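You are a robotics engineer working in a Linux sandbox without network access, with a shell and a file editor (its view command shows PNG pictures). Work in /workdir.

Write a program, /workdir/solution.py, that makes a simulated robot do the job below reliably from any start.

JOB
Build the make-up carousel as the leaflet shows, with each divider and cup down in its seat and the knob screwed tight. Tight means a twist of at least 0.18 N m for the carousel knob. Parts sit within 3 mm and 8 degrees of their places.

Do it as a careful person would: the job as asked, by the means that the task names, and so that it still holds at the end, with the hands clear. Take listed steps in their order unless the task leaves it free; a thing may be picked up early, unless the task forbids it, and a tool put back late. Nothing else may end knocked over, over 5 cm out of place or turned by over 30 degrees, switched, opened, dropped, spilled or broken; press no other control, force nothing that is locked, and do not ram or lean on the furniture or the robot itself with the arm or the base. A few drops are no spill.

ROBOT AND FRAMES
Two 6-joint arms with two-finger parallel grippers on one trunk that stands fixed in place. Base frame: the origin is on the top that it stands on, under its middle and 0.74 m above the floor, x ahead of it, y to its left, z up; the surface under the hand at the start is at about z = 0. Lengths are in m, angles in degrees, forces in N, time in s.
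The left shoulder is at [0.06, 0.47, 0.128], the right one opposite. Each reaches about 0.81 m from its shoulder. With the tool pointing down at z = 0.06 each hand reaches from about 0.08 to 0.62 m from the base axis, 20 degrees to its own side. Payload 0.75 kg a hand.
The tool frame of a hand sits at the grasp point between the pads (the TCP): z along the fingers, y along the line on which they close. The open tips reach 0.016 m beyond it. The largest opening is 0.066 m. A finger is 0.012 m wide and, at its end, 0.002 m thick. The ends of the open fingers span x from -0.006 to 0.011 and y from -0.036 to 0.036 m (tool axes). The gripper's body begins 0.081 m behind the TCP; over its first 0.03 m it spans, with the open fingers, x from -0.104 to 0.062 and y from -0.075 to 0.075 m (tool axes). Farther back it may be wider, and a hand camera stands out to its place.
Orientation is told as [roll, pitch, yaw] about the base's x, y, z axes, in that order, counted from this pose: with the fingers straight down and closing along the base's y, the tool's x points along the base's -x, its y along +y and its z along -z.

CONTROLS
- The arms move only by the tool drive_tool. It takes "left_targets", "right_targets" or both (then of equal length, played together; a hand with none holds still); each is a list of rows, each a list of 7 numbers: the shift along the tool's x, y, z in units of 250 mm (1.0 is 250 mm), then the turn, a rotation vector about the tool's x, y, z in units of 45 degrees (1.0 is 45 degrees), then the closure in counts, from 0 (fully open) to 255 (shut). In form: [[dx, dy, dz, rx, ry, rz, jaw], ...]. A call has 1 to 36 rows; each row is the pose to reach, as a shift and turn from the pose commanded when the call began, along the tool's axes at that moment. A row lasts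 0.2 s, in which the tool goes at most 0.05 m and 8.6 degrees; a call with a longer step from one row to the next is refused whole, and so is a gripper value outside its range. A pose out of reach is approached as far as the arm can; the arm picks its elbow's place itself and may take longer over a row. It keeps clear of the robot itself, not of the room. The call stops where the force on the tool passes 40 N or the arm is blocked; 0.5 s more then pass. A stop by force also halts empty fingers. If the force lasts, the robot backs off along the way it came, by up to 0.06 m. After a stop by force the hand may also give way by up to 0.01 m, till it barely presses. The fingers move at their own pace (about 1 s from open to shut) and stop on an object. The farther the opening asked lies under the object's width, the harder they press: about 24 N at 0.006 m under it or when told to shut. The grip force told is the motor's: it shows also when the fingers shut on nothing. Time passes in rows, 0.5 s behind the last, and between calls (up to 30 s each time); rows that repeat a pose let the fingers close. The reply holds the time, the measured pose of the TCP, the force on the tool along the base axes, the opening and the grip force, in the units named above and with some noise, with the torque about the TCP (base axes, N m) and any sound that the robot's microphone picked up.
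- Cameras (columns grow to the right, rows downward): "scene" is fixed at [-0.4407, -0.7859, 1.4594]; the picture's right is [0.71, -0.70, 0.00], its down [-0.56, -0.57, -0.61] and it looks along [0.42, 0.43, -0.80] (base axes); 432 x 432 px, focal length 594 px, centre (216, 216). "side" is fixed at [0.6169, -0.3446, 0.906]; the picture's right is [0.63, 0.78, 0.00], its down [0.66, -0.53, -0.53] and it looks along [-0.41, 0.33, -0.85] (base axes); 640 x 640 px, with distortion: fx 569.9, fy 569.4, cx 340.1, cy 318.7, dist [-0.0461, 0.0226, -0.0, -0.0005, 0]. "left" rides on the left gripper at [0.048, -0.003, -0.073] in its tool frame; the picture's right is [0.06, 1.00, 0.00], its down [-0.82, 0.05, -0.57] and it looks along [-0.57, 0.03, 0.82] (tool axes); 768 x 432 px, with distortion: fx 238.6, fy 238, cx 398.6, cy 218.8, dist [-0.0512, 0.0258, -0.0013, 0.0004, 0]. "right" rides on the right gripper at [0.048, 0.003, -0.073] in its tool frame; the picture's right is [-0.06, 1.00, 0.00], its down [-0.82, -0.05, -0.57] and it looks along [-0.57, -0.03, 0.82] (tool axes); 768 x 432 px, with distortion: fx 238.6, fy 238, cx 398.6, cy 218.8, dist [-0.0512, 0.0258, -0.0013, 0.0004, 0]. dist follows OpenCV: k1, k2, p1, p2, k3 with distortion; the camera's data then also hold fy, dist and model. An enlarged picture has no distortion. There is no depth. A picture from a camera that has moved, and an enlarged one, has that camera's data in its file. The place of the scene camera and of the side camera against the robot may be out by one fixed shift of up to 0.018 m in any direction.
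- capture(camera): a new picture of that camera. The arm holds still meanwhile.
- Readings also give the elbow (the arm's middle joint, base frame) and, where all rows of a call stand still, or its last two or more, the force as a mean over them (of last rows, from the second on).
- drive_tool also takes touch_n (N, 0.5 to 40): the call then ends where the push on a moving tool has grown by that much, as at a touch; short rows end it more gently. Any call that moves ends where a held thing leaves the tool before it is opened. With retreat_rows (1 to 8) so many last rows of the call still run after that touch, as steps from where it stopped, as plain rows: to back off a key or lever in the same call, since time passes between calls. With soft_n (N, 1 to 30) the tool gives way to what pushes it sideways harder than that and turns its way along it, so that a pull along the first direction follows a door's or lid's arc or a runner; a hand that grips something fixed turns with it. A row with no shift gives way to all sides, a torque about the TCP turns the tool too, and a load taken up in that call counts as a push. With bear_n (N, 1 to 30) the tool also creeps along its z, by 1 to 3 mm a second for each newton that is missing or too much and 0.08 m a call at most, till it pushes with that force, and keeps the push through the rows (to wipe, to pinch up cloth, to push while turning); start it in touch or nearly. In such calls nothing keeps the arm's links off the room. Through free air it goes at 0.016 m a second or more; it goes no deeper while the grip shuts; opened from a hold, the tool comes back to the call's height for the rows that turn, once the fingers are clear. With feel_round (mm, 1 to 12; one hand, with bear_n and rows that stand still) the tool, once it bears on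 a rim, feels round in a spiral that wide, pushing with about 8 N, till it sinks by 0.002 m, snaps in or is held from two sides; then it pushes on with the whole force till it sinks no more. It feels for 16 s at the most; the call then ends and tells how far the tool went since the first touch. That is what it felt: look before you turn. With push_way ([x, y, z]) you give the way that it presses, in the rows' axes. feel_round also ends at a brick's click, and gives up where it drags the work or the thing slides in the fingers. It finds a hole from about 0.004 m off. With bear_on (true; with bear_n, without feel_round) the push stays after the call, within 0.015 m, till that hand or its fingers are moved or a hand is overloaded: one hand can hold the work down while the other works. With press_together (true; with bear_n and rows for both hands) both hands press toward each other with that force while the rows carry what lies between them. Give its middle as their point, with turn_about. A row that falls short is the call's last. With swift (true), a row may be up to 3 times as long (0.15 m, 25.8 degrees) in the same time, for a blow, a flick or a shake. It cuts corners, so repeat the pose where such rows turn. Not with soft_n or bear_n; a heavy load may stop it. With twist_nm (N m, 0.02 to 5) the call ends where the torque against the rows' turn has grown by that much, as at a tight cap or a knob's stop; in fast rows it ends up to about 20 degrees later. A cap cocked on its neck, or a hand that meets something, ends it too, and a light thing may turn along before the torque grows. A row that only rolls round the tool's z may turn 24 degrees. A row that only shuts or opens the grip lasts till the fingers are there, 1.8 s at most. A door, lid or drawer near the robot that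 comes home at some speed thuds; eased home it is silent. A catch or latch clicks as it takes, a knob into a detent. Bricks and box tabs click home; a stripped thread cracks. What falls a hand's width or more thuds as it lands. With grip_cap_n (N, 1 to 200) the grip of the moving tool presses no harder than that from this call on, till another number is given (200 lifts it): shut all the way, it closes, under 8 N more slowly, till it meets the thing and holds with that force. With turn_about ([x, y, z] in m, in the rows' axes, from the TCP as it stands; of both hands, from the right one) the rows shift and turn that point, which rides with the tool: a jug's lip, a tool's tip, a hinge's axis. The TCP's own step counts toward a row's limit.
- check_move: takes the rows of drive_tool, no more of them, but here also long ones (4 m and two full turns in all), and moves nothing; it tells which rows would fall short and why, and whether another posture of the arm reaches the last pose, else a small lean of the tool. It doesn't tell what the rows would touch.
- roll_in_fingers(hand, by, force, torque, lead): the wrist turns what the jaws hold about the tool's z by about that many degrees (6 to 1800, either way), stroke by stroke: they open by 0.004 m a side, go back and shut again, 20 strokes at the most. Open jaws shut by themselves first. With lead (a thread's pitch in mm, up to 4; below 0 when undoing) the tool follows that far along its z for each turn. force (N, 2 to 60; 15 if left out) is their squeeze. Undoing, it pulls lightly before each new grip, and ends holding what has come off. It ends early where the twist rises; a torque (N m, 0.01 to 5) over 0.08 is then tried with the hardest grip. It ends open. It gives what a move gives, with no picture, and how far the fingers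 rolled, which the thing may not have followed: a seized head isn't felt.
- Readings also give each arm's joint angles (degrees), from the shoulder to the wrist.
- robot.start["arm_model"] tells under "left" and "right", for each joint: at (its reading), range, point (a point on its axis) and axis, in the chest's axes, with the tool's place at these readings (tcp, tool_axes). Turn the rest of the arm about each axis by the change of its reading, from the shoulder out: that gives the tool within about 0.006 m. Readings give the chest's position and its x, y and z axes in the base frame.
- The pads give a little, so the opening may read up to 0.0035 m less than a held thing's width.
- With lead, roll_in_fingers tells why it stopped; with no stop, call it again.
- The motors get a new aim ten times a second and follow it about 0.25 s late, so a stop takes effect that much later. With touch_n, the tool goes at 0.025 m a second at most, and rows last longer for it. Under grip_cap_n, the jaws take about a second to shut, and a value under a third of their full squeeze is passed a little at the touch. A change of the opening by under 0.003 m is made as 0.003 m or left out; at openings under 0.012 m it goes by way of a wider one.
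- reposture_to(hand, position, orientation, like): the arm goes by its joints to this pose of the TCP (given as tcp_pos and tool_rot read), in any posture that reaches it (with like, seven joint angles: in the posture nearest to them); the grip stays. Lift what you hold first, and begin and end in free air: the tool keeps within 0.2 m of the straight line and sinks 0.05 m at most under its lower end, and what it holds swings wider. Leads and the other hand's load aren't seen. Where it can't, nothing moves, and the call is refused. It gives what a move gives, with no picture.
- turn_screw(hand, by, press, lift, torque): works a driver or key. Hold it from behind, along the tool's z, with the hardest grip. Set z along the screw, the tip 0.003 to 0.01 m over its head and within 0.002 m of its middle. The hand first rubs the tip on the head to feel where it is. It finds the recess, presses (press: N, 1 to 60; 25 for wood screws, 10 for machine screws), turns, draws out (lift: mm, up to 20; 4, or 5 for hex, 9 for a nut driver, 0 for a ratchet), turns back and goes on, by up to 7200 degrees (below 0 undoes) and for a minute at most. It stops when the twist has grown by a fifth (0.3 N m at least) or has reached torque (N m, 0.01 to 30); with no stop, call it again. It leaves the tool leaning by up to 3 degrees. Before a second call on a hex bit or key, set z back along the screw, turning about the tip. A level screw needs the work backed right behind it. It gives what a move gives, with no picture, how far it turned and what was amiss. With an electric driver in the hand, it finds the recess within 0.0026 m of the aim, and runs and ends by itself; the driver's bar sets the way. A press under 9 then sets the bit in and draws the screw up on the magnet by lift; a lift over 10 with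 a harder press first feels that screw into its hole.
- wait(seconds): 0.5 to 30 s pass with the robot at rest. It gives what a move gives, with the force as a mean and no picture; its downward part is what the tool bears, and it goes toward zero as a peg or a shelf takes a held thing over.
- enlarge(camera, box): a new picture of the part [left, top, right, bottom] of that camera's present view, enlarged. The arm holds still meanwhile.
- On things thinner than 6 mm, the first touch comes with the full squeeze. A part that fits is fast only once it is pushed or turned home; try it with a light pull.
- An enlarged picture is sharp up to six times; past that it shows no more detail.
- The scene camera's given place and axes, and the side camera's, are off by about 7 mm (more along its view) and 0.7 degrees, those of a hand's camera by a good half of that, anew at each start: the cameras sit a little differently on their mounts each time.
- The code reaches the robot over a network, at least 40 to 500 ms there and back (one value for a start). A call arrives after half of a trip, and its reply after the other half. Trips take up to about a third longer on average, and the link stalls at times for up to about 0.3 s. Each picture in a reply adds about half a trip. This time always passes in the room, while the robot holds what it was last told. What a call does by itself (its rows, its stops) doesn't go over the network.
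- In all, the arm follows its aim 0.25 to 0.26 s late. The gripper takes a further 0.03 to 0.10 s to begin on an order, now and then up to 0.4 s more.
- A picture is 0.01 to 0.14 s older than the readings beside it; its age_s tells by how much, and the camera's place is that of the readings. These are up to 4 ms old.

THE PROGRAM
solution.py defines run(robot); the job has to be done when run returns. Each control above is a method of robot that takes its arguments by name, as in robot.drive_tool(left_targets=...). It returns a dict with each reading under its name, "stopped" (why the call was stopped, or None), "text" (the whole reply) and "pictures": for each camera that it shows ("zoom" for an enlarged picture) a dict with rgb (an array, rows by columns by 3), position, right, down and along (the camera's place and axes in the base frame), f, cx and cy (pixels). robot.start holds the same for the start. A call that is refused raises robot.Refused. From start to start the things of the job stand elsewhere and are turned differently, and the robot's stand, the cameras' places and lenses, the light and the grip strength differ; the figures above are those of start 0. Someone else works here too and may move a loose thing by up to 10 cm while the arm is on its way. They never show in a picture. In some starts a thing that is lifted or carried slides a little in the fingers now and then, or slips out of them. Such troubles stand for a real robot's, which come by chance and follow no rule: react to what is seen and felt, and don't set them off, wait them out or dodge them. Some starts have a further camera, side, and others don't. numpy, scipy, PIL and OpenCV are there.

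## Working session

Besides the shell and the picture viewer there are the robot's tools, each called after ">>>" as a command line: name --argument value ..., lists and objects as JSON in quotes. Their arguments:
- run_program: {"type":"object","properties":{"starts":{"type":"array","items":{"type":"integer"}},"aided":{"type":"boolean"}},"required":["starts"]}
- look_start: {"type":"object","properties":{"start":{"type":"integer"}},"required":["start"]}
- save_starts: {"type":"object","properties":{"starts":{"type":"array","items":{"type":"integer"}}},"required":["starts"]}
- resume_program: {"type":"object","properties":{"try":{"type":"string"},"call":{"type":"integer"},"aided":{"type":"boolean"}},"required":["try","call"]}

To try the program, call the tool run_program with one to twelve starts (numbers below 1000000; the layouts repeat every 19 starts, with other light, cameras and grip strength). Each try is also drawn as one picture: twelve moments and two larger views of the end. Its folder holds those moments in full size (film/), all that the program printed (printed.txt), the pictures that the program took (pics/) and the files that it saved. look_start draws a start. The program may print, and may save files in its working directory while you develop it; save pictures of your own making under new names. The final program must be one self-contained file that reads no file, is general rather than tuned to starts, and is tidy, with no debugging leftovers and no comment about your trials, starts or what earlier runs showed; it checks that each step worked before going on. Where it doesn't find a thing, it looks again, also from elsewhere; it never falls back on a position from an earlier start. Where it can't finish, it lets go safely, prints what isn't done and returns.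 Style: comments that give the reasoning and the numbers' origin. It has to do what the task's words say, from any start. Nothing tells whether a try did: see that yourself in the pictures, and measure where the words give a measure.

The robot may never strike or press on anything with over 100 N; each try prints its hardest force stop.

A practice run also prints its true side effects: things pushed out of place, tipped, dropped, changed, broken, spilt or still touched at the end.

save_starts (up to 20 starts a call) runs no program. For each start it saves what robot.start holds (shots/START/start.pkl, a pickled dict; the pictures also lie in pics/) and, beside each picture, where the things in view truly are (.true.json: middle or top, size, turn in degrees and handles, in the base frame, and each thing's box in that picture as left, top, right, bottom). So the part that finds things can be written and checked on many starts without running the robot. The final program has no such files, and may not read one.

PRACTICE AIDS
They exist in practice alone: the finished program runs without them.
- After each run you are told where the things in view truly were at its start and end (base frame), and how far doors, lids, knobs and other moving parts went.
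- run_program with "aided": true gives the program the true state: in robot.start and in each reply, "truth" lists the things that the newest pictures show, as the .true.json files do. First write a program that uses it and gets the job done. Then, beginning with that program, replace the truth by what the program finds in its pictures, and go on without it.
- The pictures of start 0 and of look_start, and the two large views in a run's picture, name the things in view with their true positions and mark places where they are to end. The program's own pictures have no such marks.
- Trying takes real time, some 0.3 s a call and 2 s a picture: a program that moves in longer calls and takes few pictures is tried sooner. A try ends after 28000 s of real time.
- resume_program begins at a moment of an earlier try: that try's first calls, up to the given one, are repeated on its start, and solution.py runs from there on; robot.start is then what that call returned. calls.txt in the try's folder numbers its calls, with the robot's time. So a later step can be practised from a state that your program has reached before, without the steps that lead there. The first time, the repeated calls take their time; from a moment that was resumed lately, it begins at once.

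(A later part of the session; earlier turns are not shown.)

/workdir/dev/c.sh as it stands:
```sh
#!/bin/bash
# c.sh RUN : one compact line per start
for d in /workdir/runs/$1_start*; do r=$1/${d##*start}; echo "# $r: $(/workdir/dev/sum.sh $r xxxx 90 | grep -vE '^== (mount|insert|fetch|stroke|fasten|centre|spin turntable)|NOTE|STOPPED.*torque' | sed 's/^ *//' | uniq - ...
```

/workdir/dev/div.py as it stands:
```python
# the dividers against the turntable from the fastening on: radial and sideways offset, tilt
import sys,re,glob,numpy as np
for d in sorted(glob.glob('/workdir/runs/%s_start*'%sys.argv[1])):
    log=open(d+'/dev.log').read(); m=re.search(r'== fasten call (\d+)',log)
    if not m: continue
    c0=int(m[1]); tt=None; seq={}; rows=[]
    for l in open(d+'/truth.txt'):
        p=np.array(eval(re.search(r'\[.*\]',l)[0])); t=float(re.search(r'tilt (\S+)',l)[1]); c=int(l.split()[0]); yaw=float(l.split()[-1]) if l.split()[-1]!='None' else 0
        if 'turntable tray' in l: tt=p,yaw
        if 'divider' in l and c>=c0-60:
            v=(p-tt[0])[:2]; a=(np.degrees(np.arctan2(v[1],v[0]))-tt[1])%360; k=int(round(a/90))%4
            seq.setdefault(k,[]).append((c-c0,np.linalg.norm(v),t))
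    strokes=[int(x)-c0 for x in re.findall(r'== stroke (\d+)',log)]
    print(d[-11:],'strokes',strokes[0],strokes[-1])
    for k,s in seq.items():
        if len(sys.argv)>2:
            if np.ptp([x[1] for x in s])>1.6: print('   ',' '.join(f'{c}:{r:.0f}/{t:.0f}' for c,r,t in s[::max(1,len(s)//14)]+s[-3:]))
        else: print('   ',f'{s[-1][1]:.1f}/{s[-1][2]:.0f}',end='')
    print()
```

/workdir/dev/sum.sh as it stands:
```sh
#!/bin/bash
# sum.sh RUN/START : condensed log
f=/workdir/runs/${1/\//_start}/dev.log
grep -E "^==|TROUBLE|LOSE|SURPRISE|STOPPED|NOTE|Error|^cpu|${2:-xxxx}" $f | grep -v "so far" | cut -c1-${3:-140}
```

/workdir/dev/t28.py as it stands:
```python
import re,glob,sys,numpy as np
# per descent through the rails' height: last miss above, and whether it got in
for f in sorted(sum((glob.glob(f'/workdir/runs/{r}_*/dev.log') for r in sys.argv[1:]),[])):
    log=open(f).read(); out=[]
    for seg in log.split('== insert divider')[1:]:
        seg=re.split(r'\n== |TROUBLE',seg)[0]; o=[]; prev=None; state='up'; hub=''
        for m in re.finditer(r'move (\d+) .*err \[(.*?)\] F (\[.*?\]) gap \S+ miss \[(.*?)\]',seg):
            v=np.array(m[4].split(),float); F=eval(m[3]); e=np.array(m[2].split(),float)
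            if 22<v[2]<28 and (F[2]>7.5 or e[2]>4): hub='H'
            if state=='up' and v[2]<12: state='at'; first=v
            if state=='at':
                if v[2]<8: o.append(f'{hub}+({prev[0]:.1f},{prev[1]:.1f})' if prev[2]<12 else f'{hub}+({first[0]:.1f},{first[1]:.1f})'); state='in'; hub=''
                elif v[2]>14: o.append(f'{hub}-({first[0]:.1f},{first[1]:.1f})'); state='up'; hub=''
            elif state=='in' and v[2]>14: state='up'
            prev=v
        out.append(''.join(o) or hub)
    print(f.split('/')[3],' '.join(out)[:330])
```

>>> run_program --starts '[62,63,64,65,66,67,68,69]' --aided true

```text
start 62: the program ran to its end; ended at 2959 s after 1663 calls; force stops 0; side effects: none; picture: runs/040_start62/film.png
truly, at the start (base frame, m): carousel foot middle [0.322, 0.08, 0.026], turned -90.0 degrees; glide ring middle [0.217, 0.195, 0.011], turned 85.0 degrees; turntable tray middle [0.392, 0.309, 0.079], turned -92.0 degrees; carousel divider middle [0.242, 0.426, 0.035], turned -2.0 degrees; carousel divider middle [0.24, 0.376, 0.035], turned -2.0 degrees; carousel divider middle [0.238, 0.326, 0.035], turned -2.0 degrees; carousel divider middle [0.236, 0.276, 0.035], turned -2.0 degrees; carousel sleeve middle [0.29, 0.001, 0.017], turned 81.0 degrees; cup tray middle [0.408, -0.207, 0.016], turned -90.0 degrees; brush cup middle [0.319, -0.08, 0.029], turned -19.0 degrees; brush cup middle [0.235, -0.133, 0.029], turned -79.0 degrees; brush cup middle [0.23, -0.189, 0.029], turned -90.0 degrees; brush cup middle [0.082, -0.29, 0.023], turned -127.0 degrees; carousel sleeve middle [0.289, -0.157, 0.023], turned -76.0 degrees; ring dish middle [0.423, -0.051, 0.014], turned -48.0 degrees; carousel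 knob middle [0.454, 0.082, 0.016], turned 98.0 degrees
truly, at the end (base frame, m): carousel foot middle [0.323, 0.081, 0.026], turned -90.0 degrees; glide ring middle [0.323, 0.08, 0.021], turned 97.0 degrees; turntable tray middle [0.323, 0.081, 0.098], turned -83.0 degrees; carousel divider middle [0.276, 0.075, 0.057], turned 7.0 degrees; carousel divider middle [0.329, 0.034, 0.057], turned 96.0 degrees; carousel divider middle [0.372, 0.087, 0.057], turned -173.0 degrees; carousel divider middle [0.318, 0.13, 0.057], turned -84.0 degrees; carousel sleeve middle [0.323, 0.081, 0.072], turned -82.0 degrees; cup tray middle [0.323, 0.081, 0.099], turned 98.0 degrees; brush cup middle [0.294, 0.041, 0.115], turned -14.0 degrees; brush cup middle [0.363, 0.051, 0.115], turned -58.0 degrees; brush cup middle [0.353, 0.121, 0.115], turned -82.0 degrees; brush cup middle [0.283, 0.111, 0.115], turned 83.0 degrees; carousel sleeve middle [0.323, 0.081, 0.126], turned -84.0 degrees; ring dish middle [0.323, 0.081, 0.151], turned -84.0 degrees; carousel knob middle [0.323, 0.081, 0.174], turned 93.0 degrees

start 63: the program ran to its end; ended at 2343 s after 1447 calls; force stops 0; side effects: none; picture: runs/040_start63/film.png
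truly, at the start (base frame, m): carousel foot middle [0.315, -0.016, 0.026], turned -92.0 degrees; glide ring middle [0.282, 0.094, 0.011], turned 179.0 degrees; turntable tray middle [0.397, 0.215, 0.079], turned -90.0 degrees; carousel divider middle [0.242, 0.325, 0.035], turned 0.0 degrees; carousel divider middle [0.242, 0.275, 0.035], turned 0.0 degrees; carousel divider middle [0.242, 0.225, 0.035], turned 0.0 degrees; carousel divider middle [0.242, 0.175, 0.035], turned 0.0 degrees; carousel sleeve middle [0.333, -0.185, 0.023], turned 89.0 degrees; cup tray middle [0.408, -0.307, 0.016], turned -90.0 degrees; brush cup middle [0.205, -0.137, 0.029], turned 35.0 degrees; brush cup middle [0.23, -0.221, 0.029], turned -90.0 degrees; brush cup middle [0.281, -0.281, 0.029], turned -17.0 degrees; brush cup middle [0.153, -0.281, 0.023], turned -21.0 degrees; carousel sleeve middle [0.224, -0.316, 0.023], turned 84.0 degrees; ring dish middle [0.44, -0.024, 0.008], turned -48.0 degrees; carousel knob middle [0.44, -0.094, 0.014], turned 38.0 degrees
truly, at the end (base frame, m): carousel foot middle [0.314, -0.019, 0.026], turned -92.0 degrees; glide ring middle [0.314, -0.019, 0.021], turned -138.0 degrees; turntable tray middle [0.313, -0.02, 0.098], turned -95.0 degrees; carousel divider middle [0.264, -0.015, 0.057], turned -6.0 degrees; carousel divider middle [0.309, -0.068, 0.057], turned 84.0 degrees; carousel divider middle [0.363, -0.025, 0.057], turned 175.0 degrees; carousel divider middle [0.318, 0.028, 0.057], turned -96.0 degrees; carousel sleeve middle [0.313, -0.019, 0.072], turned 175.0 degrees; cup tray middle [0.313, -0.02, 0.099], turned -6.0 degrees; brush cup middle [0.282, 0.018, 0.115], turned 44.0 degrees; brush cup middle [0.275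, -0.052, 0.115], turned -96.0 degrees; brush cup middle [0.352, 0.012, 0.115], turned -6.0 degrees; brush cup middle [0.345, -0.058, 0.115], turned -1.0 degrees; carousel sleeve middle [0.313, -0.02, 0.126], turned 84.0 degrees; ring dish middle [0.313, -0.02, 0.151], turned 174.0 degrees; carousel knob middle [0.313, -0.02, 0.174], turned 114.0 degrees

start 64: the program ran to its end; ended at 2195 s after 1444 calls; force stops 0; side effects: none; picture: runs/040_start64/film.png
truly, at the start (base frame, m): carousel foot middle [0.324, -0.019, 0.026], turned -87.0 degrees; glide ring middle [0.242, 0.115, 0.011], turned -90.0 degrees; turntable tray middle [0.385, 0.161, 0.079], turned 93.0 degrees; carousel divider middle [0.242, 0.325, 0.035], turned 0.0 degrees; carousel divider middle [0.242, 0.275, 0.035], turned 0.0 degrees; carousel divider middle [0.242, 0.225, 0.035], turned 0.0 degrees; carousel divider middle [0.242, 0.175, 0.035], turned 0.0 degrees; carousel sleeve middle [0.274, -0.122, 0.023], turned 147.0 degrees; cup tray middle [0.408, -0.307, 0.016], turned -90.0 degrees; brush cup middle [0.208, -0.145, 0.029], turned -80.0 degrees; brush cup middle [0.297, -0.309, 0.029], turned -14.0 degrees; brush cup middle [0.23, -0.289, 0.029], turned -90.0 degrees; brush cup middle [0.143, -0.307, 0.023], turned -71.0 degrees; carousel sleeve middle [0.302, -0.225, 0.023], turned -90.0 degrees; ring dish middle [0.452, -0.165, 0.014], turned -90.0 degrees; carousel knob middle [0.477, -0.011, 0.016], turned 156.0 degrees
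truly, at the end (base frame, m): carousel foot middle [0.322, -0.022, 0.026], turned -87.0 degrees; glide ring middle [0.322, -0.022, 0.021], turned -119.0 degrees; turntable tray middle [0.321, -0.022, 0.098], turned 169.0 degrees; carousel divider middle [0.273, -0.016, 0.057], turned -11.0 degrees; carousel divider middle [0.329, 0.026, 0.057], turned -101.0 degrees; carousel divider middle [0.312, -0.07, 0.057], turned 79.0 degrees; carousel divider middle [0.37, -0.029, 0.057], turned 169.0 degrees; carousel sleeve middle [0.321, -0.022, 0.072], turned -101.0 degrees; cup tray middle [0.321, -0.022, 0.099], turned -11.0 degrees; brush cup middle [0.349, -0.064, 0.115], turned -58.0 degrees; brush cup middle [0.363, 0.005, 0.115], turned 4.0 degrees; brush cup middle [0.28, -0.05, 0.115], turned -88.0 degrees; brush cup middle [0.294, 0.019, 0.115], turned 125.0 degrees; carousel sleeve middle [0.321, -0.022, 0.126], turned -11.0 degrees; ring dish middle [0.321, -0.022, 0.151], turned -12.0 degrees; carousel knob middle [0.321, -0.022, 0.174], turned 85.0 degrees

start 65: the program ran to its end; ended at 2092 s after 1357 calls; force stops 0; side effects: none; picture: runs/040_start65/film.png
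truly, at the start (base frame, m): carousel foot middle [0.258, 0.036, 0.026], turned 103.0 degrees; glide ring middle [0.192, 0.165, 0.011], turned -90.0 degrees; turntable tray middle [0.331, 0.314, 0.079], turned 85.0 degrees; carousel divider middle [0.192, 0.375, 0.035], turned 0.0 degrees; carousel divider middle [0.192, 0.325, 0.035], turned 0.0 degrees; carousel divider middle [0.192, 0.275, 0.035], turned 0.0 degrees; carousel divider middle [0.192, 0.225, 0.035], turned 0.0 degrees; carousel sleeve middle [0.129, -0.168, 0.02], turned 130.0 degrees; cup tray middle [0.358, -0.257, 0.016], turned -90.0 degrees; brush cup middle [0.152, -0.098, 0.029], turned 110.0 degrees; brush cup middle [0.18, -0.171, 0.029], turned -90.0 degrees; brush cup middle [0.18, -0.239, 0.029], turned -90.0 degrees; brush cup middle [0.123, -0.334, 0.026], turned -105.0 degrees; carousel sleeve middle [0.227, -0.264, 0.023], turned -142.0 degrees; ring dish middle [0.397, -0.054, 0.012], turned -7.0 degrees; carousel knob middle [0.387, -0.125, 0.022], turned -168.0 degrees
truly, at the end (base frame, m): carousel foot middle [0.259, 0.037, 0.026], turned 103.0 degrees; glide ring middle [0.259, 0.037, 0.021], turned -55.0 degrees; turntable tray middle [0.259, 0.038, 0.098], turned 108.0 degrees; carousel divider middle [0.245, 0.085, 0.057], turned 108.0 degrees; carousel divider middle [0.306, 0.052, 0.057], turned 18.0 degrees; carousel divider middle [0.212, 0.023, 0.057], turned 17.0 degrees; carousel divider middle [0.275, -0.007, 0.057], turned 108.0 degrees; carousel sleeve middle [0.26, 0.037, 0.126], turned 107.0 degrees; cup tray middle [0.259, 0.038, 0.099], turned -73.0 degrees; brush cup middle [0.236, -0.006, 0.115], turned 128.0 degrees; brush cup middle [0.304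, 0.014, 0.115], turned -58.0 degrees; brush cup middle [0.283, 0.081, 0.115], turned -75.0 degrees; brush cup middle [0.215, 0.061, 0.115], turned 171.0 degrees; carousel sleeve middle [0.259, 0.038, 0.072], turned -73.0 degrees; ring dish middle [0.259, 0.038, 0.151], turned 20.0 degrees; carousel knob middle [0.259, 0.038, 0.174], turned 123.0 degrees

start 66: the program ran to its end; ended at 3793 s after 2156 calls; force stops 0; side effects: none; picture: runs/040_start66/film.png
truly, at the start (base frame, m): carousel foot middle [0.322, 0.03, 0.026], turned -90.0 degrees; glide ring middle [0.255, 0.142, 0.011], turned -98.0 degrees; turntable tray middle [0.377, 0.267, 0.079], turned -87.0 degrees; carousel divider middle [0.217, 0.369, 0.035], turned 3.0 degrees; carousel divider middle [0.219, 0.319, 0.035], turned 3.0 degrees; carousel divider middle [0.222, 0.269, 0.035], turned 3.0 degrees; carousel divider middle [0.225, 0.219, 0.035], turned 3.0 degrees; carousel sleeve middle [0.156, -0.186, 0.011], turned 85.0 degrees; cup tray middle [0.408, -0.257, 0.016], turned -90.0 degrees; brush cup middle [0.195, -0.074, 0.029], turned -46.0 degrees; brush cup middle [0.236, -0.176, 0.029], turned -128.0 degrees; brush cup middle [0.302, -0.253, 0.029], turned -95.0 degrees; brush cup middle [0.183, -0.347, 0.026], turned 49.0 degrees; carousel sleeve middle [0.326, -0.157, 0.023], turned -6.0 degrees; ring dish middle [0.445, 0.01, 0.008], turned 77.0 degrees; carousel knob middle [0.483, -0.087, 0.022], turned -2.0 degrees
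truly, at the end (base frame, m): carousel foot middle [0.322, 0.031, 0.026], turned -90.0 degrees; glide ring middle [0.323, 0.031, 0.021], turned -86.0 degrees; turntable tray middle [0.323, 0.031, 0.098], turned -79.0 degrees; carousel divider middle [0.314, 0.078, 0.057], turned -79.0 degrees; carousel divider middle [0.371, 0.04, 0.057], turned -169.0 degrees; carousel divider middle [0.276, 0.022, 0.057], turned 11.0 degrees; carousel divider middle [0.332, -0.017, 0.057], turned 101.0 degrees; carousel sleeve middle [0.323, 0.031, 0.126], turned -168.0 degrees; cup tray middle [0.323, 0.031, 0.099], turned -78.0 degrees; brush cup middle [0.281, 0.059, 0.115], turned -24.0 degrees; brush cup middle [0.296, -0.011, 0.115], turned -117.0 degrees; brush cup middle [0.364, 0.004, 0.115], turned -39.0 degrees; brush cup middle [0.35, 0.073, 0.115], turned -119.0 degrees; carousel sleeve middle [0.323, 0.031, 0.072], turned 101.0 degrees; ring dish middle [0.323, 0.031, 0.151], turned 13.0 degrees; carousel knob middle [0.323, 0.031, 0.174], turned 76.0 degrees

start 67: the program ran to its end; ended at 2533 s after 1382 calls; force stops 0; side effects: none; picture: runs/040_start67/film.png
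truly, at the start (base frame, m): carousel foot middle [0.323, -0.013, 0.026], turned -90.0 degrees; glide ring middle [0.35, 0.3, 0.011], turned -29.0 degrees; turntable tray middle [0.397, 0.168, 0.079], turned 97.0 degrees; carousel divider middle [0.222, 0.322, 0.035], turned 2.0 degrees; carousel divider middle [0.224, 0.272, 0.035], turned 2.0 degrees; carousel divider middle [0.226, 0.222, 0.035], turned 2.0 degrees; carousel divider middle [0.228, 0.173, 0.035], turned 2.0 degrees; carousel sleeve middle [0.201, -0.198, 0.023], turned -162.0 degrees; cup tray middle [0.408, -0.307, 0.016], turned -90.0 degrees; brush cup middle [0.248, -0.147, 0.029], turned -94.0 degrees; brush cup middle [0.291, -0.31, 0.029], turned 10.0 degrees; brush cup middle [0.23, -0.289, 0.029], turned -90.0 degrees; brush cup middle [0.154, -0.333, 0.023], turned -16.0 degrees; carousel sleeve middle [0.305, -0.248, 0.023], turned 56.0 degrees; ring dish middle [0.396, -0.141, 0.014], turned 6.0 degrees; carousel knob middle [0.454, 0.002, 0.016], turned 162.0 degrees
truly, at the end (base frame, m): carousel foot middle [0.322, -0.013, 0.026], turned -90.0 degrees; glide ring middle [0.322, -0.013, 0.021], turned -46.0 degrees; turntable tray middle [0.322, -0.014, 0.098], turned -178.0 degrees; carousel divider middle [0.273, -0.015, 0.057], turned 2.0 degrees; carousel divider middle [0.32, 0.035, 0.057], turned 92.0 degrees; carousel divider middle [0.324, -0.062, 0.057], turned 92.0 degrees; carousel divider middle [0.37, -0.012, 0.057], turned -178.0 degrees; carousel sleeve middle [0.322, -0.014, 0.072], turned -86.0 degrees; cup tray middle [0.322, -0.014, 0.099], turned -86.0 degrees; brush cup middle [0.355, 0.023, 0.115], turned -106.0 degrees; brush cup middle [0.359,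 -0.046, 0.115], turned 75.0 degrees; brush cup middle [0.288, -0.051, 0.115], turned -72.0 degrees; brush cup middle [0.284, 0.019, 0.115], turned -179.0 degrees; carousel sleeve middle [0.322, -0.014, 0.126], turned 92.0 degrees; ring dish middle [0.322, -0.014, 0.151], turned 92.0 degrees; carousel knob middle [0.322, -0.014, 0.174], turned 153.0 degrees

start 68: the program ran to its end; ended at 2480 s after 1436 calls; force stops 0; side effects: none; picture: runs/040_start68/film.png
truly, at the start (base frame, m): carousel foot middle [0.226, 0.046, 0.026], turned 89.0 degrees; glide ring middle [0.16, 0.171, 0.011], turned -61.0 degrees; turntable tray middle [0.361, 0.243, 0.079], turned -90.0 degrees; carousel divider middle [0.191, 0.377, 0.035], turned 1.0 degrees; carousel divider middle [0.192, 0.327, 0.035], turned 1.0 degrees; carousel divider middle [0.193, 0.277, 0.035], turned 1.0 degrees; carousel divider middle [0.194, 0.227, 0.035], turned 1.0 degrees; carousel sleeve middle [0.293, -0.067, 0.023], turned -102.0 degrees; cup tray middle [0.353, -0.246, 0.016], turned -87.0 degrees; brush cup middle [0.145, -0.093, 0.029], turned -142.0 degrees; brush cup middle [0.171, -0.168, 0.029], turned -87.0 degrees; brush cup middle [0.174, -0.236, 0.029], turned -87.0 degrees; brush cup middle [0.123, -0.339, 0.026], turned 24.0 degrees; carousel sleeve middle [0.242, -0.213, 0.023], turned 97.0 degrees; ring dish middle [0.4, 0.049, 0.008], turned 6.0 degrees; carousel knob middle [0.365, -0.07, 0.022], turned 50.0 degrees
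truly, at the end (base frame, m): carousel foot middle [0.226, 0.046, 0.026], turned 89.0 degrees; glide ring middle [0.226, 0.046, 0.021], turned -9.0 degrees; turntable tray middle [0.226, 0.046, 0.098], turned -69.0 degrees; carousel divider middle [0.209, 0.092, 0.057], turned 111.0 degrees; carousel divider middle [0.272, 0.064, 0.057], turned 21.0 degrees; carousel divider middle [0.181, 0.029, 0.057], turned 21.0 degrees; carousel divider middle [0.243, 0.001, 0.057], turned 111.0 degrees; carousel sleeve middle [0.226, 0.046, 0.072], turned 20.0 degrees; cup tray middle [0.226, 0.046, 0.099], turned -69.0 degrees; brush cup middle [0.273, 0.025, 0.115], turned -98.0 degrees; brush cup middle [0.247, 0.092, 0.115], turned -83.0 degrees; brush cup middle [0.206, 0.0, 0.115], turned -56.0 degrees; brush cup middle [0.181, 0.066, 0.115], turned -56.0 degrees; carousel sleeve middle [0.226, 0.046, 0.126], turned 110.0 degrees; ring dish middle [0.226, 0.046, 0.151], turned 23.0 degrees; carousel knob middle [0.226, 0.046, 0.174], turned 50.0 degrees

start 69: the program ran to its end; ended at 2150 s after 1418 calls; force stops 0; side effects: none; picture: runs/040_start69/film.png
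truly, at the start (base frame, m): carousel foot middle [0.335, 0.076, 0.026], turned -74.0 degrees; glide ring middle [0.199, 0.18, 0.01], turned 95.0 degrees; turntable tray middle [0.397, 0.32, 0.079], turned -88.0 degrees; carousel divider middle [0.239, 0.425, 0.035], turned 2.0 degrees; carousel divider middle [0.24, 0.375, 0.035], turned 2.0 degrees; carousel divider middle [0.242, 0.325, 0.035], turned 2.0 degrees; carousel divider middle [0.243, 0.275, 0.035], turned 2.0 degrees; carousel sleeve middle [0.317, -0.087, 0.023], turned -111.0 degrees; cup tray middle [0.408, -0.207, 0.016], turned -90.0 degrees; brush cup middle [0.2, -0.007, 0.026], turned -178.0 degrees; brush cup middle [0.23, -0.132, 0.029], turned -179.0 degrees; brush cup middle [0.252, -0.186, 0.029], turned 28.0 degrees; brush cup middle [0.1, -0.295, 0.023], turned 44.0 degrees; carousel sleeve middle [0.302, -0.125, 0.023], turned -90.0 degrees; ring dish middle [0.458, -0.077, 0.014], turned -126.0 degrees; carousel knob middle [0.459, 0.046, 0.016], turned -56.0 degrees
truly, at the end (base frame, m): carousel foot middle [0.336, 0.077, 0.026], turned -74.0 degrees; glide ring middle [0.336, 0.077, 0.021], turned 169.0 degrees; turntable tray middle [0.336, 0.078, 0.098], turned -86.0 degrees; carousel divider middle [0.333, 0.125, 0.057], turned -86.0 degrees; carousel divider middle [0.288, 0.075, 0.057], turned 4.0 degrees; carousel divider middle [0.34, 0.03, 0.057], turned 93.0 degrees; carousel divider middle [0.386, 0.081, 0.057], turned -176.0 degrees; carousel sleeve middle [0.336, 0.078, 0.072], turned 4.0 degrees; cup tray middle [0.336, 0.077, 0.099], turned -87.0 degrees; brush cup middle [0.299, 0.111, 0.115], turned -141.0 degrees; brush cup middle [0.374, 0.044, 0.115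], turned -156.0 degrees; brush cup middle [0.303, 0.04, 0.115], turned 32.0 degrees; brush cup middle [0.37, 0.115, 0.115], turned -59.0 degrees; carousel sleeve middle [0.336, 0.077, 0.126], turned -87.0 degrees; ring dish middle [0.336, 0.078, 0.151], turned 3.0 degrees; carousel knob middle [0.336, 0.078, 0.174], turned -162.0 degrees
```

```bash
cd /workdir; cat src/8_build.py
```

```text
# ---------------------------------------------------------------------------
# Picking parts up and seating them
# ---------------------------------------------------------------------------

# Where a part is held: its width there, the height on its axis, and how far the tips go past that.
GRIPS = {'ring': (42, 5.3, 1), 'turntable': (12, 115, 4), 'sleeve': (22, 25, 4),
         'divider': (4, 48, 5), 'cup tray': (22, 12, 3), 'cup': (32, 35, 4), 'dish': (22, 10.5, 3),
         'knob': (30, 23, 10)}
SPARE = 12.0   # by how much the fingers open wider than the part
BACK = 45.0    # the straight stretch before and after a grip
IN_HAND, LET_GO = spread(2, 1.5, 2, 2), spread(1, 0.7, 2, 2)
STUD_TIP, POST_END = 146.0, 133.0  # on the turntable


def grip_pose(kind, tilt):
    """The tool's pose in the part's frame, leaning by `tilt` toward the part's -x."""
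    _, height, past = GRIPS[kind]
    return shift(z=height) @ turn('y', -tilt) @ FINGERS_DOWN @ shift(z=past - TIP)


def symmetries(shape):
    """The turns that leave a part as it was. Plain cream parts also go in upside down."""
    count = shape.symmetry or 24
    turns = [turn('z', 2 * np.pi * k / count) for k in range(count)]
    over = shift(z=shape.height) @ turn('x', np.pi)
    return turns + [over @ T for T in turns if shape.colour == 'cream']


class Seat:
    """A place T on a parent part, or on the table.

    Higher than `free` above it, the part can go sideways; from `entry` down it is a close fit.
    Between the two it is best kept `berth` along the seat's x.
    """

    def __init__(self, parent, T, free, entry, berth=0.0):
        self.parent, self.T, self.free, self.entry, self.berth = parent, T, free, entry, berth
        self.part = None

    def place(self):
        return self.parent.place() @ self.T if self.parent else self.T

    def miss(self, part):
        """Where the part's middle is against its place, and how far its axis leans."""
        T = inv(self.place()) @ part.place()
        return apply(T, part.shape.middle) - part.shape.middle, min(lean(T), np.pi - lean(T))

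    def holds(self, part):
        """The job's limits of 3 mm and 8 degrees, less the error of seeing."""
        offset, tilt = self.miss(part)
        return norm(offset[:2]) < 2.7 and abs(offset[2]) < 2 and tilt < 6 * DEG


class Fitter(Bench):
    """Puts parts in their seats."""

    def ease(self, arm, poses, points, gap, floor=PEG_TOP):
        """How comfortable these tool poses are: up to about 2, and below 0 if they won't do."""
        joints = [arm.solve(T) for T in poses]
        reach = min(margin(q) for q in joints) / DEG
        if reach < 1.5:
            return -1
        room = min(arm.clearance(T, points, gap, floor=floor) for T in poses)
        if room < 1.5:
            return -1
        twist = abs(joints[0][3]) + abs(joints[0][5]) / 2
        ease = max(0.05, min(room, 10) / 10 + min(reach, 14) / 14 - 0.2 * twist)
        for failure in arm.failures:  # rather close the fingers another way, or lean otherwise
            T = inv(failure) @ poses[0]
            if norm(T[:3, 3]) < BACK + 15:
                ease *= 1 - T[1, 1]**8 * (0.7 if T[0, 0] > 0.95 else 0.4)
        return ease

    def best_pick(self, arm, part, grip, points):
        """The easiest of the like grips on a part: its ease, and the tool's pose on the part."""
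        gap = GRIPS[part.kind][0] + SPARE
        ground = apply(part.place(), part.shape.cloud)[:, 2].min()
        tips = [(x, side * (gap / 2 + y), TIP)
                for x in (-6, -2, 2, 6) for y in (-3, 0, 3, 6) for side in (1, -1)]
        options = []
        for hold in (like @ grip for like in symmetries(part.shape)):
            T = part.place() @ hold
            poses, swept = [T, T @ shift(z=-BACK), shift(z=BACK) @ T], apply(T, tips)
            ease = self.ease(arm, poses, points, gap, floor=ground - 1) * (1 - abs(T[2, 1]))
            if swept[:, 2].min() < PEG_TOP + 2:
                ease *= 1 - 0.9 * self.clutter_at(swept)
            options.append((ease, hold))
        return max(options, key=lambda option: option[0])

    def best_seat(self, arm, part, grip, seats):
        """The easiest way to seat a part held by `grip`: its ease, the seat and the part's turn."""
        points, gap = arm.obstacles([part], other_hand=False), GRIPS[part.kind][0] + SPARE
        options = []
        for seat, like in itertools.product(seats, symmetries(part.shape)):
            T = seat.place() @ like @ grip
            poses = [T, T @ shift(z=-BACK), shift(z=seat.free + 15) @ T]
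            options.append((self.ease(arm, poses, points, gap, floor=0), seat, like))
        return max(options, key=lambda option: option[0])

    def plan(self, parts, seats):
        """The arm, part and grip that suit best both where the part lies and where it goes.

        If no grip suits both, it is the best one for picking up, and has to be changed on the way.
        """
        best = 0, None
        tilts = sorted(range(-70, 71, 10), key=lambda tilt: abs(tilt - 22))
        for tilt, arm in itertools.product(tilts, self.scene.arms):
            grip, weight = grip_pose(parts[0].kind, tilt * DEG), 1 - abs(tilt - 22) / 120
            seating, points = None, arm.obstacles(other_hand=False)
            for part in parts:
                picking, hold = self.best_pick(arm, part, grip, points)
                if picking * weight > best[0]:
                    seating = seating or self.best_seat(arm, part, grip, seats)
                    merit = max(min(picking, seating[0]), 0.01 * picking) * weight
                    best = max(best, (merit, (arm, part, hold)), key=lambda option: option[0])
        if best[1] is None:
            for part in parts:
                part.lose()
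            raise Trouble(f'no way to grip a {parts[0].kind}')
        return best[1]

    def approach(self, arm, part, hold, others=()):
        """Brings the open fingers in along their length, looking as they go."""
        arm.open_to(GRIPS[part.kind][0] + SPARE)
        arm.travel(part.place() @ hold @ shift(z=-BACK))
        for back in 22, 0:
            if not any(self.observe(arm, [*others, part])):
                part.lose()
                raise Trouble(f'the {part.kind} has been moved')
            if not arm.creep(part.place() @ hold @ shift(z=-back), 8 if back else 3):
                raise Trouble(f'something is in the way of the grip on the {part.kind}')
        self.observe(arm, [*others, part])
        arm.settle(part.place() @ hold, 1)

    def shut_on(self, arm, part):
        """The pads give, so the opening reads up to 3.5 mm less than the part's width."""
        arm.open_to(0)
        if not (arm.grips(part) and -4.5 < arm.gap - GRIPS[part.kind][0] < 2):
            raise Trouble(f'the fingers missed the {part.kind}')

    def fetch(self, arm, part, hold):
        self.park(self.other(arm))
        self.approach(arm, part, hold)
        self.shut_on(arm, part)
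        part.hand_over(arm.tool, IN_HAND)
        # The pads bring the part to the middle between them, and square with them.
        off = to_vector(part.T @ hold) * [1, 0, 1, 0, 1, 0]
        part.reset(arm.tool, from_vector(off) @ inv(hold), IN_HAND)
        arm.held = part
        arm.go(shift(z=BACK) @ arm.aim())
        self.observe(arm, [part])

    def watch(self, arm, part):
        """Takes the free hand's camera to where it sees the whole carousel from the side.

        The holding hand's camera sees a divider edge-on, so this one has to see its face.
        """
        if arm.jaw:
            arm.open_to(OPEN)
        middle, swing = apply(self.foot.place(), [0, 0, 100]), 0
        if part.kind == 'divider':
            swing = (bearing(part.place()[:, 0]) - arm.heading(middle)) % np.pi - np.pi / 2
        T = arm.viewpoint(middle, 310, np.clip(swing, -55 * DEG, 55 * DEG), tilt=35 * DEG)
        if T is not None and distance_between(T, arm.tool.place())[0] > 20:
            arm.travel(T)

    def check(self, part, seat):
        """Both cameras look at a part and at what it goes on. False if neither finds the latter."""
        supports = [seat.parent]
        if seat.parent not in (self.foot, self.turntable):
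            supports.insert(0, self.turntable)
        supports[0].loosen(spread(0.4, 0.05, 0.2, 2))  # the foot slides, the turntable spins
        for loose in supports[1:] + [part]:
            rocking = 1.5 if loose is self.tray and loose.seat else 0.4  # under the cups
            loose.loosen(spread(0.2, 0.2, rocking, 0.7))
        seen = [self.observe(arm, supports + [part])
                for arm in sorted(self.scene.arms, key=lambda arm: arm.held is not part)]
        return any(any(results[:-1]) for results in seen)

    def insert(self, arm, part, seat, like):
        """Lowers the held part into its seat. Where it lands on something, it is lifted again."""
        def goal(height):
            berth = seat.berth if height > seat.entry else 0
            return seat.place() @ shift(berth, 0, height) @ like @ inv(part.T)

        def offset():
            return (inv(seat.place()) @ part.place() @ inv(like))[:3, 3]

        def in_line():
            """Beside its slot a divider is at least 7 mm off, and the other parts more."""
            return norm(offset()[:2]) < 4.5

        def lower():
            """Goes down in stages, with a look after each, and no further than the first touch."""
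            for height in sorted({seat.free + 7, seat.entry + 7}, reverse=True):
                if offset()[2] > height - 5:
                    if not arm.creep(goal(height), 4):
                        return
                    self.check(part, seat)
                    arm.settle(goal(height), 2)
            if arm.enter(goal(seat.entry)):
                self.check(part, seat)
                if in_line() and arm.creep(goal(min(4, seat.entry - 6)), 8):
                    arm.creep(goal(-4), 1.5)

        self.park(self.other(arm))
        arm.travel(goal(seat.free + 20))
        self.watch(self.other(arm), part)
        if not self.check(part, seat):
            raise Trouble('the carousel has been moved')
        arm.settle(goal(seat.free + 15), 2)
        bias = arm.bias
        for _ in range(4):
            lower()
            arm.relax(bias)
            self.check(part, seat)
            if in_line() and offset()[2] < 3.5:
                # A divider may come to lean in its slot, which takes it 2.4 mm off its place.
                # That leaves little for it to be off along the slot.
                if part.kind == 'divider' and abs(offset()[0]) > 0.7:
                    arm.settle(goal(1.5), 0.6)
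                return
            rise = 12 if in_line() else max(12, seat.free + 12 - offset()[2])
            arm.go(shift(z=rise) @ arm.aim())
            self.check(part, seat)
        raise Trouble(f'the {part.kind} does not go in')

    def release(self, arm, part, parent):
        part.hand_over(parent, LET_GO)
        arm.held = None
        arm.open_to(GRIPS[part.kind][0] + SPARE)
        arm.go(arm.aim() @ shift(z=-BACK))

    def free_spots(self, part):
        """Ways to leave a part on the table, the best first.

        A good spot is bare, open all round, well away from the carousel, and handy for the arm
        that is nearer to the carousel. A sleeve may also be left lying, as it doesn't roll.
        """
        arm, centre = self.nearer(self.foot.middle()), self.foot.middle()[:2]
        points = arm.obstacles([part], other_hand=False)[:, :2]
        patch = np.mgrid[-1:1:21j, -1:1:21j].reshape(2, -1).T * (part.shape.radius + 8)

        def merit(spot):
            free = min(norm(points - spot, axis=1).min(), norm(centre - spot) - 130)
            return (min(free - part.shape.radius, 70) - 80 * self.clutter_at(patch + spot)
                    - 0.15 * abs(norm(arm.shoulder[:2, 3] - spot) - 380))

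        rests = [IDENTITY]
        if part.kind == 'sleeve':
            rests += [resting(part.shape, turn('z', way * DEG) @ turn('y', 90 * DEG))
                      for way in (0, 45, 90, 135)]
        spots = sorted(itertools.product(range(130, 440, 20), range(-360, 361, 20)), key=merit)
        return [Seat(None, shift(*spot) @ rest, PEG_TOP, 0)
                for spot in spots[:-150:-1] for rest in rests]

    def set_down(self, arm):
        part = arm.held
        self.park(self.other(arm))
        for spot in self.free_spots(part):
            ease, _, like = self.best_seat(arm, part, inv(part.T), [spot])
            if ease > 0.5:
                goal = spot.place() @ like @ inv(part.T)
                arm.travel(shift(z=PEG_TOP + 12) @ goal)
                if arm.creep(shift(z=BOARD + 3) @ goal, 2):  # else it has come down on a peg
                    arm.creep(shift(z=-4) @ goal, 1.5)
                    self.release(arm, part, None)
                    self.observe(arm, [part])
                    return
                arm.go(shift(z=PEG_TOP + 12) @ goal)
        raise Trouble(f'there is no place to put the {part.kind} down')

    def mount(self, kind, seats):
        """Takes one more part of a kind to one of these seats, or at least a step nearer to it."""
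        if not any(arm.held for arm in self.scene.arms):
            self.survey(kind)
            loose = [part for part in self.kit[kind] if part.is_known() and part.seat is None]
            self.fetch(*self.plan([part for part in loose if part.parent] or loose, seats))
        arm = self.left if self.left.held else self.right
        part = arm.held
        ease, seat, like = self.best_seat(arm, part, inv(part.T), seats)
        if ease < 0:
            self.set_down(arm)
            return
        self.insert(arm, part, seat, like)
        self.release(arm, part, seat.parent)
        self.check(part, seat)
        if not seat.holds(part):
            raise Trouble(f'the {part.kind} is not down in its seat')
        seat.part, part.seat = part, seat

    def spin(self, handle, angle):
        """Turns the turntable by its post, or by the hub of a part that is keyed to the post."""
        turntable, gap, options = self.turntable, GRIPS[handle.kind][0] + SPARE, []

        def carried(T, count):
            return [turntable.place() @ turn('z', part) @ inv(turntable.place()) @ T
                    for part in np.linspace(0, angle, count)]

        for arm in self.scene.arms:
            points = arm.obstacles(other_hand=False)
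            for tilt, like in itertools.product((10, 20, 30), symmetries(handle.shape)):
                hold = like @ grip_pose(handle.kind, tilt * DEG)
                T = handle.place() @ hold
                poses = [T] + carried(T @ shift(z=-BACK), 3)
                if np.ptp([arm.solve(T)[5] for T in poses]) < np.pi:
                    options.append((self.ease(arm, poses, points, gap), arm, hold))
        _, arm, hold = max(options, key=lambda option: option[0])
        self.park(self.other(arm))
        self.approach(arm, handle, hold)
        self.shut_on(arm, handle)
        arm.follow([arm.solve(T) for T in carried(arm.aim(), 20)])
        turntable.T = turntable.T @ turn('z', angle)
        turntable.loosen(spread(1, 0.2, 0.5, 3))
        arm.open_to(gap)
        arm.go(arm.aim() @ shift(z=-BACK))
        self.find_carousel()
```

```bash
cd /workdir; dev/c.sh 040; python3 dev/div.py 040 | paste - - ; python3 dev/t28.py 040
```

```text
# 040/62: LOSE sleeve [ 522. -117. 18.];LOSE divider [506. -53. 13.];LOSE sleeve [ 511. -128. 25.];SURPRISE sleeve;SURPRISE divider;== set down call 125;3 !! TROUBLE the fingers missed the divider;LOSE divider [505. -81. 10.];!! TROUBLE no way to grip a divider;LOSE divider [215. 282. 30.];SURPRISE cup tray;2 SURPRISE dish;== built call 1660;cpu 257;
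# 040/63: == set down call 87;== set down call 131;LOSE dish [ 130. -100. 8.];!! TROUBLE the dish has been moved;== built call 1444;cpu 201;
# 040/64: == set down call 95;2 SURPRISE divider;SURPRISE cup tray;SURPRISE dish;== spin dish -23 call 1212;== built call 1441;cpu 220;
# 040/65: SURPRISE divider;== spin dish 25 call 1129;== built call 1354;cpu 203;
# 040/66: == set down call 99;LOSE cup tray [ 410. -257. 16.];!! TROUBLE the cup tray has been moved;SURPRISE sleeve;4 !! TROUBLE the sleeve does not go in;SURPRISE sleeve;!! TROUBLE the sleeve does not go in;SURPRISE turntable;== spin dish 26 call 1935;== built call 2153;cpu 342;
# 040/67: == set down call 93;== built call 1379;cpu 208;
# 040/68: SURPRISE ring;!! TROUBLE the divider is not down in its seat;== spin dish 31 call 1203;== built call 1433;cpu 202;
# 040/69: SURPRISE divider;== set down call 100;== built call 1415;cpu 223;
040_start62 strokes 50 140	    47.3/0    47.4/0    50.5/0    50.2/0
040_start63 strokes 48 142	    48.2/0    48.3/0    50.2/0    49.2/0
040_start64 strokes 50 126	    48.5/7    49.6/3    48.8/0    49.4/6
040_start65 strokes 48 124	    49.0/0    49.0/0    49.3/0    47.8/4
040_start66 strokes 47 121	    48.8/0    49.0/0    48.1/0    48.8/0
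040_start67 strokes 54 129	    49.0/0    48.0/0    49.0/0    49.1/0
040_start68 strokes 46 134	    49.0/0    49.0/0    48.8/0    48.1/1
040_start69 strokes 47 116	    50.1/0    47.1/0    48.2/0    48.1/0
040_start62 +(0.5,-1.1) +(-0.1,-0.4) +(0.9,0.4) +(-0.2,0.7)
040_start63 +(0.8,-0.6) +(0.5,0.1) +(-0.1,0.5) +(0.2,-1.0)
040_start64 +(0.6,-0.4) +(-0.2,-0.1) +(-0.4,-1.3) H+(1.0,1.6)
040_start65 +(-0.8,-0.7) +(0.8,0.3) +(2.0,-0.3) +(0.9,0.6)
040_start66 +(-0.7,0.2) +(-0.4,-0.2) +(0.6,-0.4) +(1.2,0.5)
040_start67 +(-0.0,0.6) +(0.1,-0.1) +(0.6,-0.1) +(-0.1,-0.2)
040_start68 +(-0.2,0.1) +(0.5,0.7) +(0.4,-0.5) +(0.1,-0.7) +(-0.4,-0.8)
040_start69 +(0.6,0.7) +(1.4,0.0) +(0.0,0.3) H+(0.1,0.9)
```

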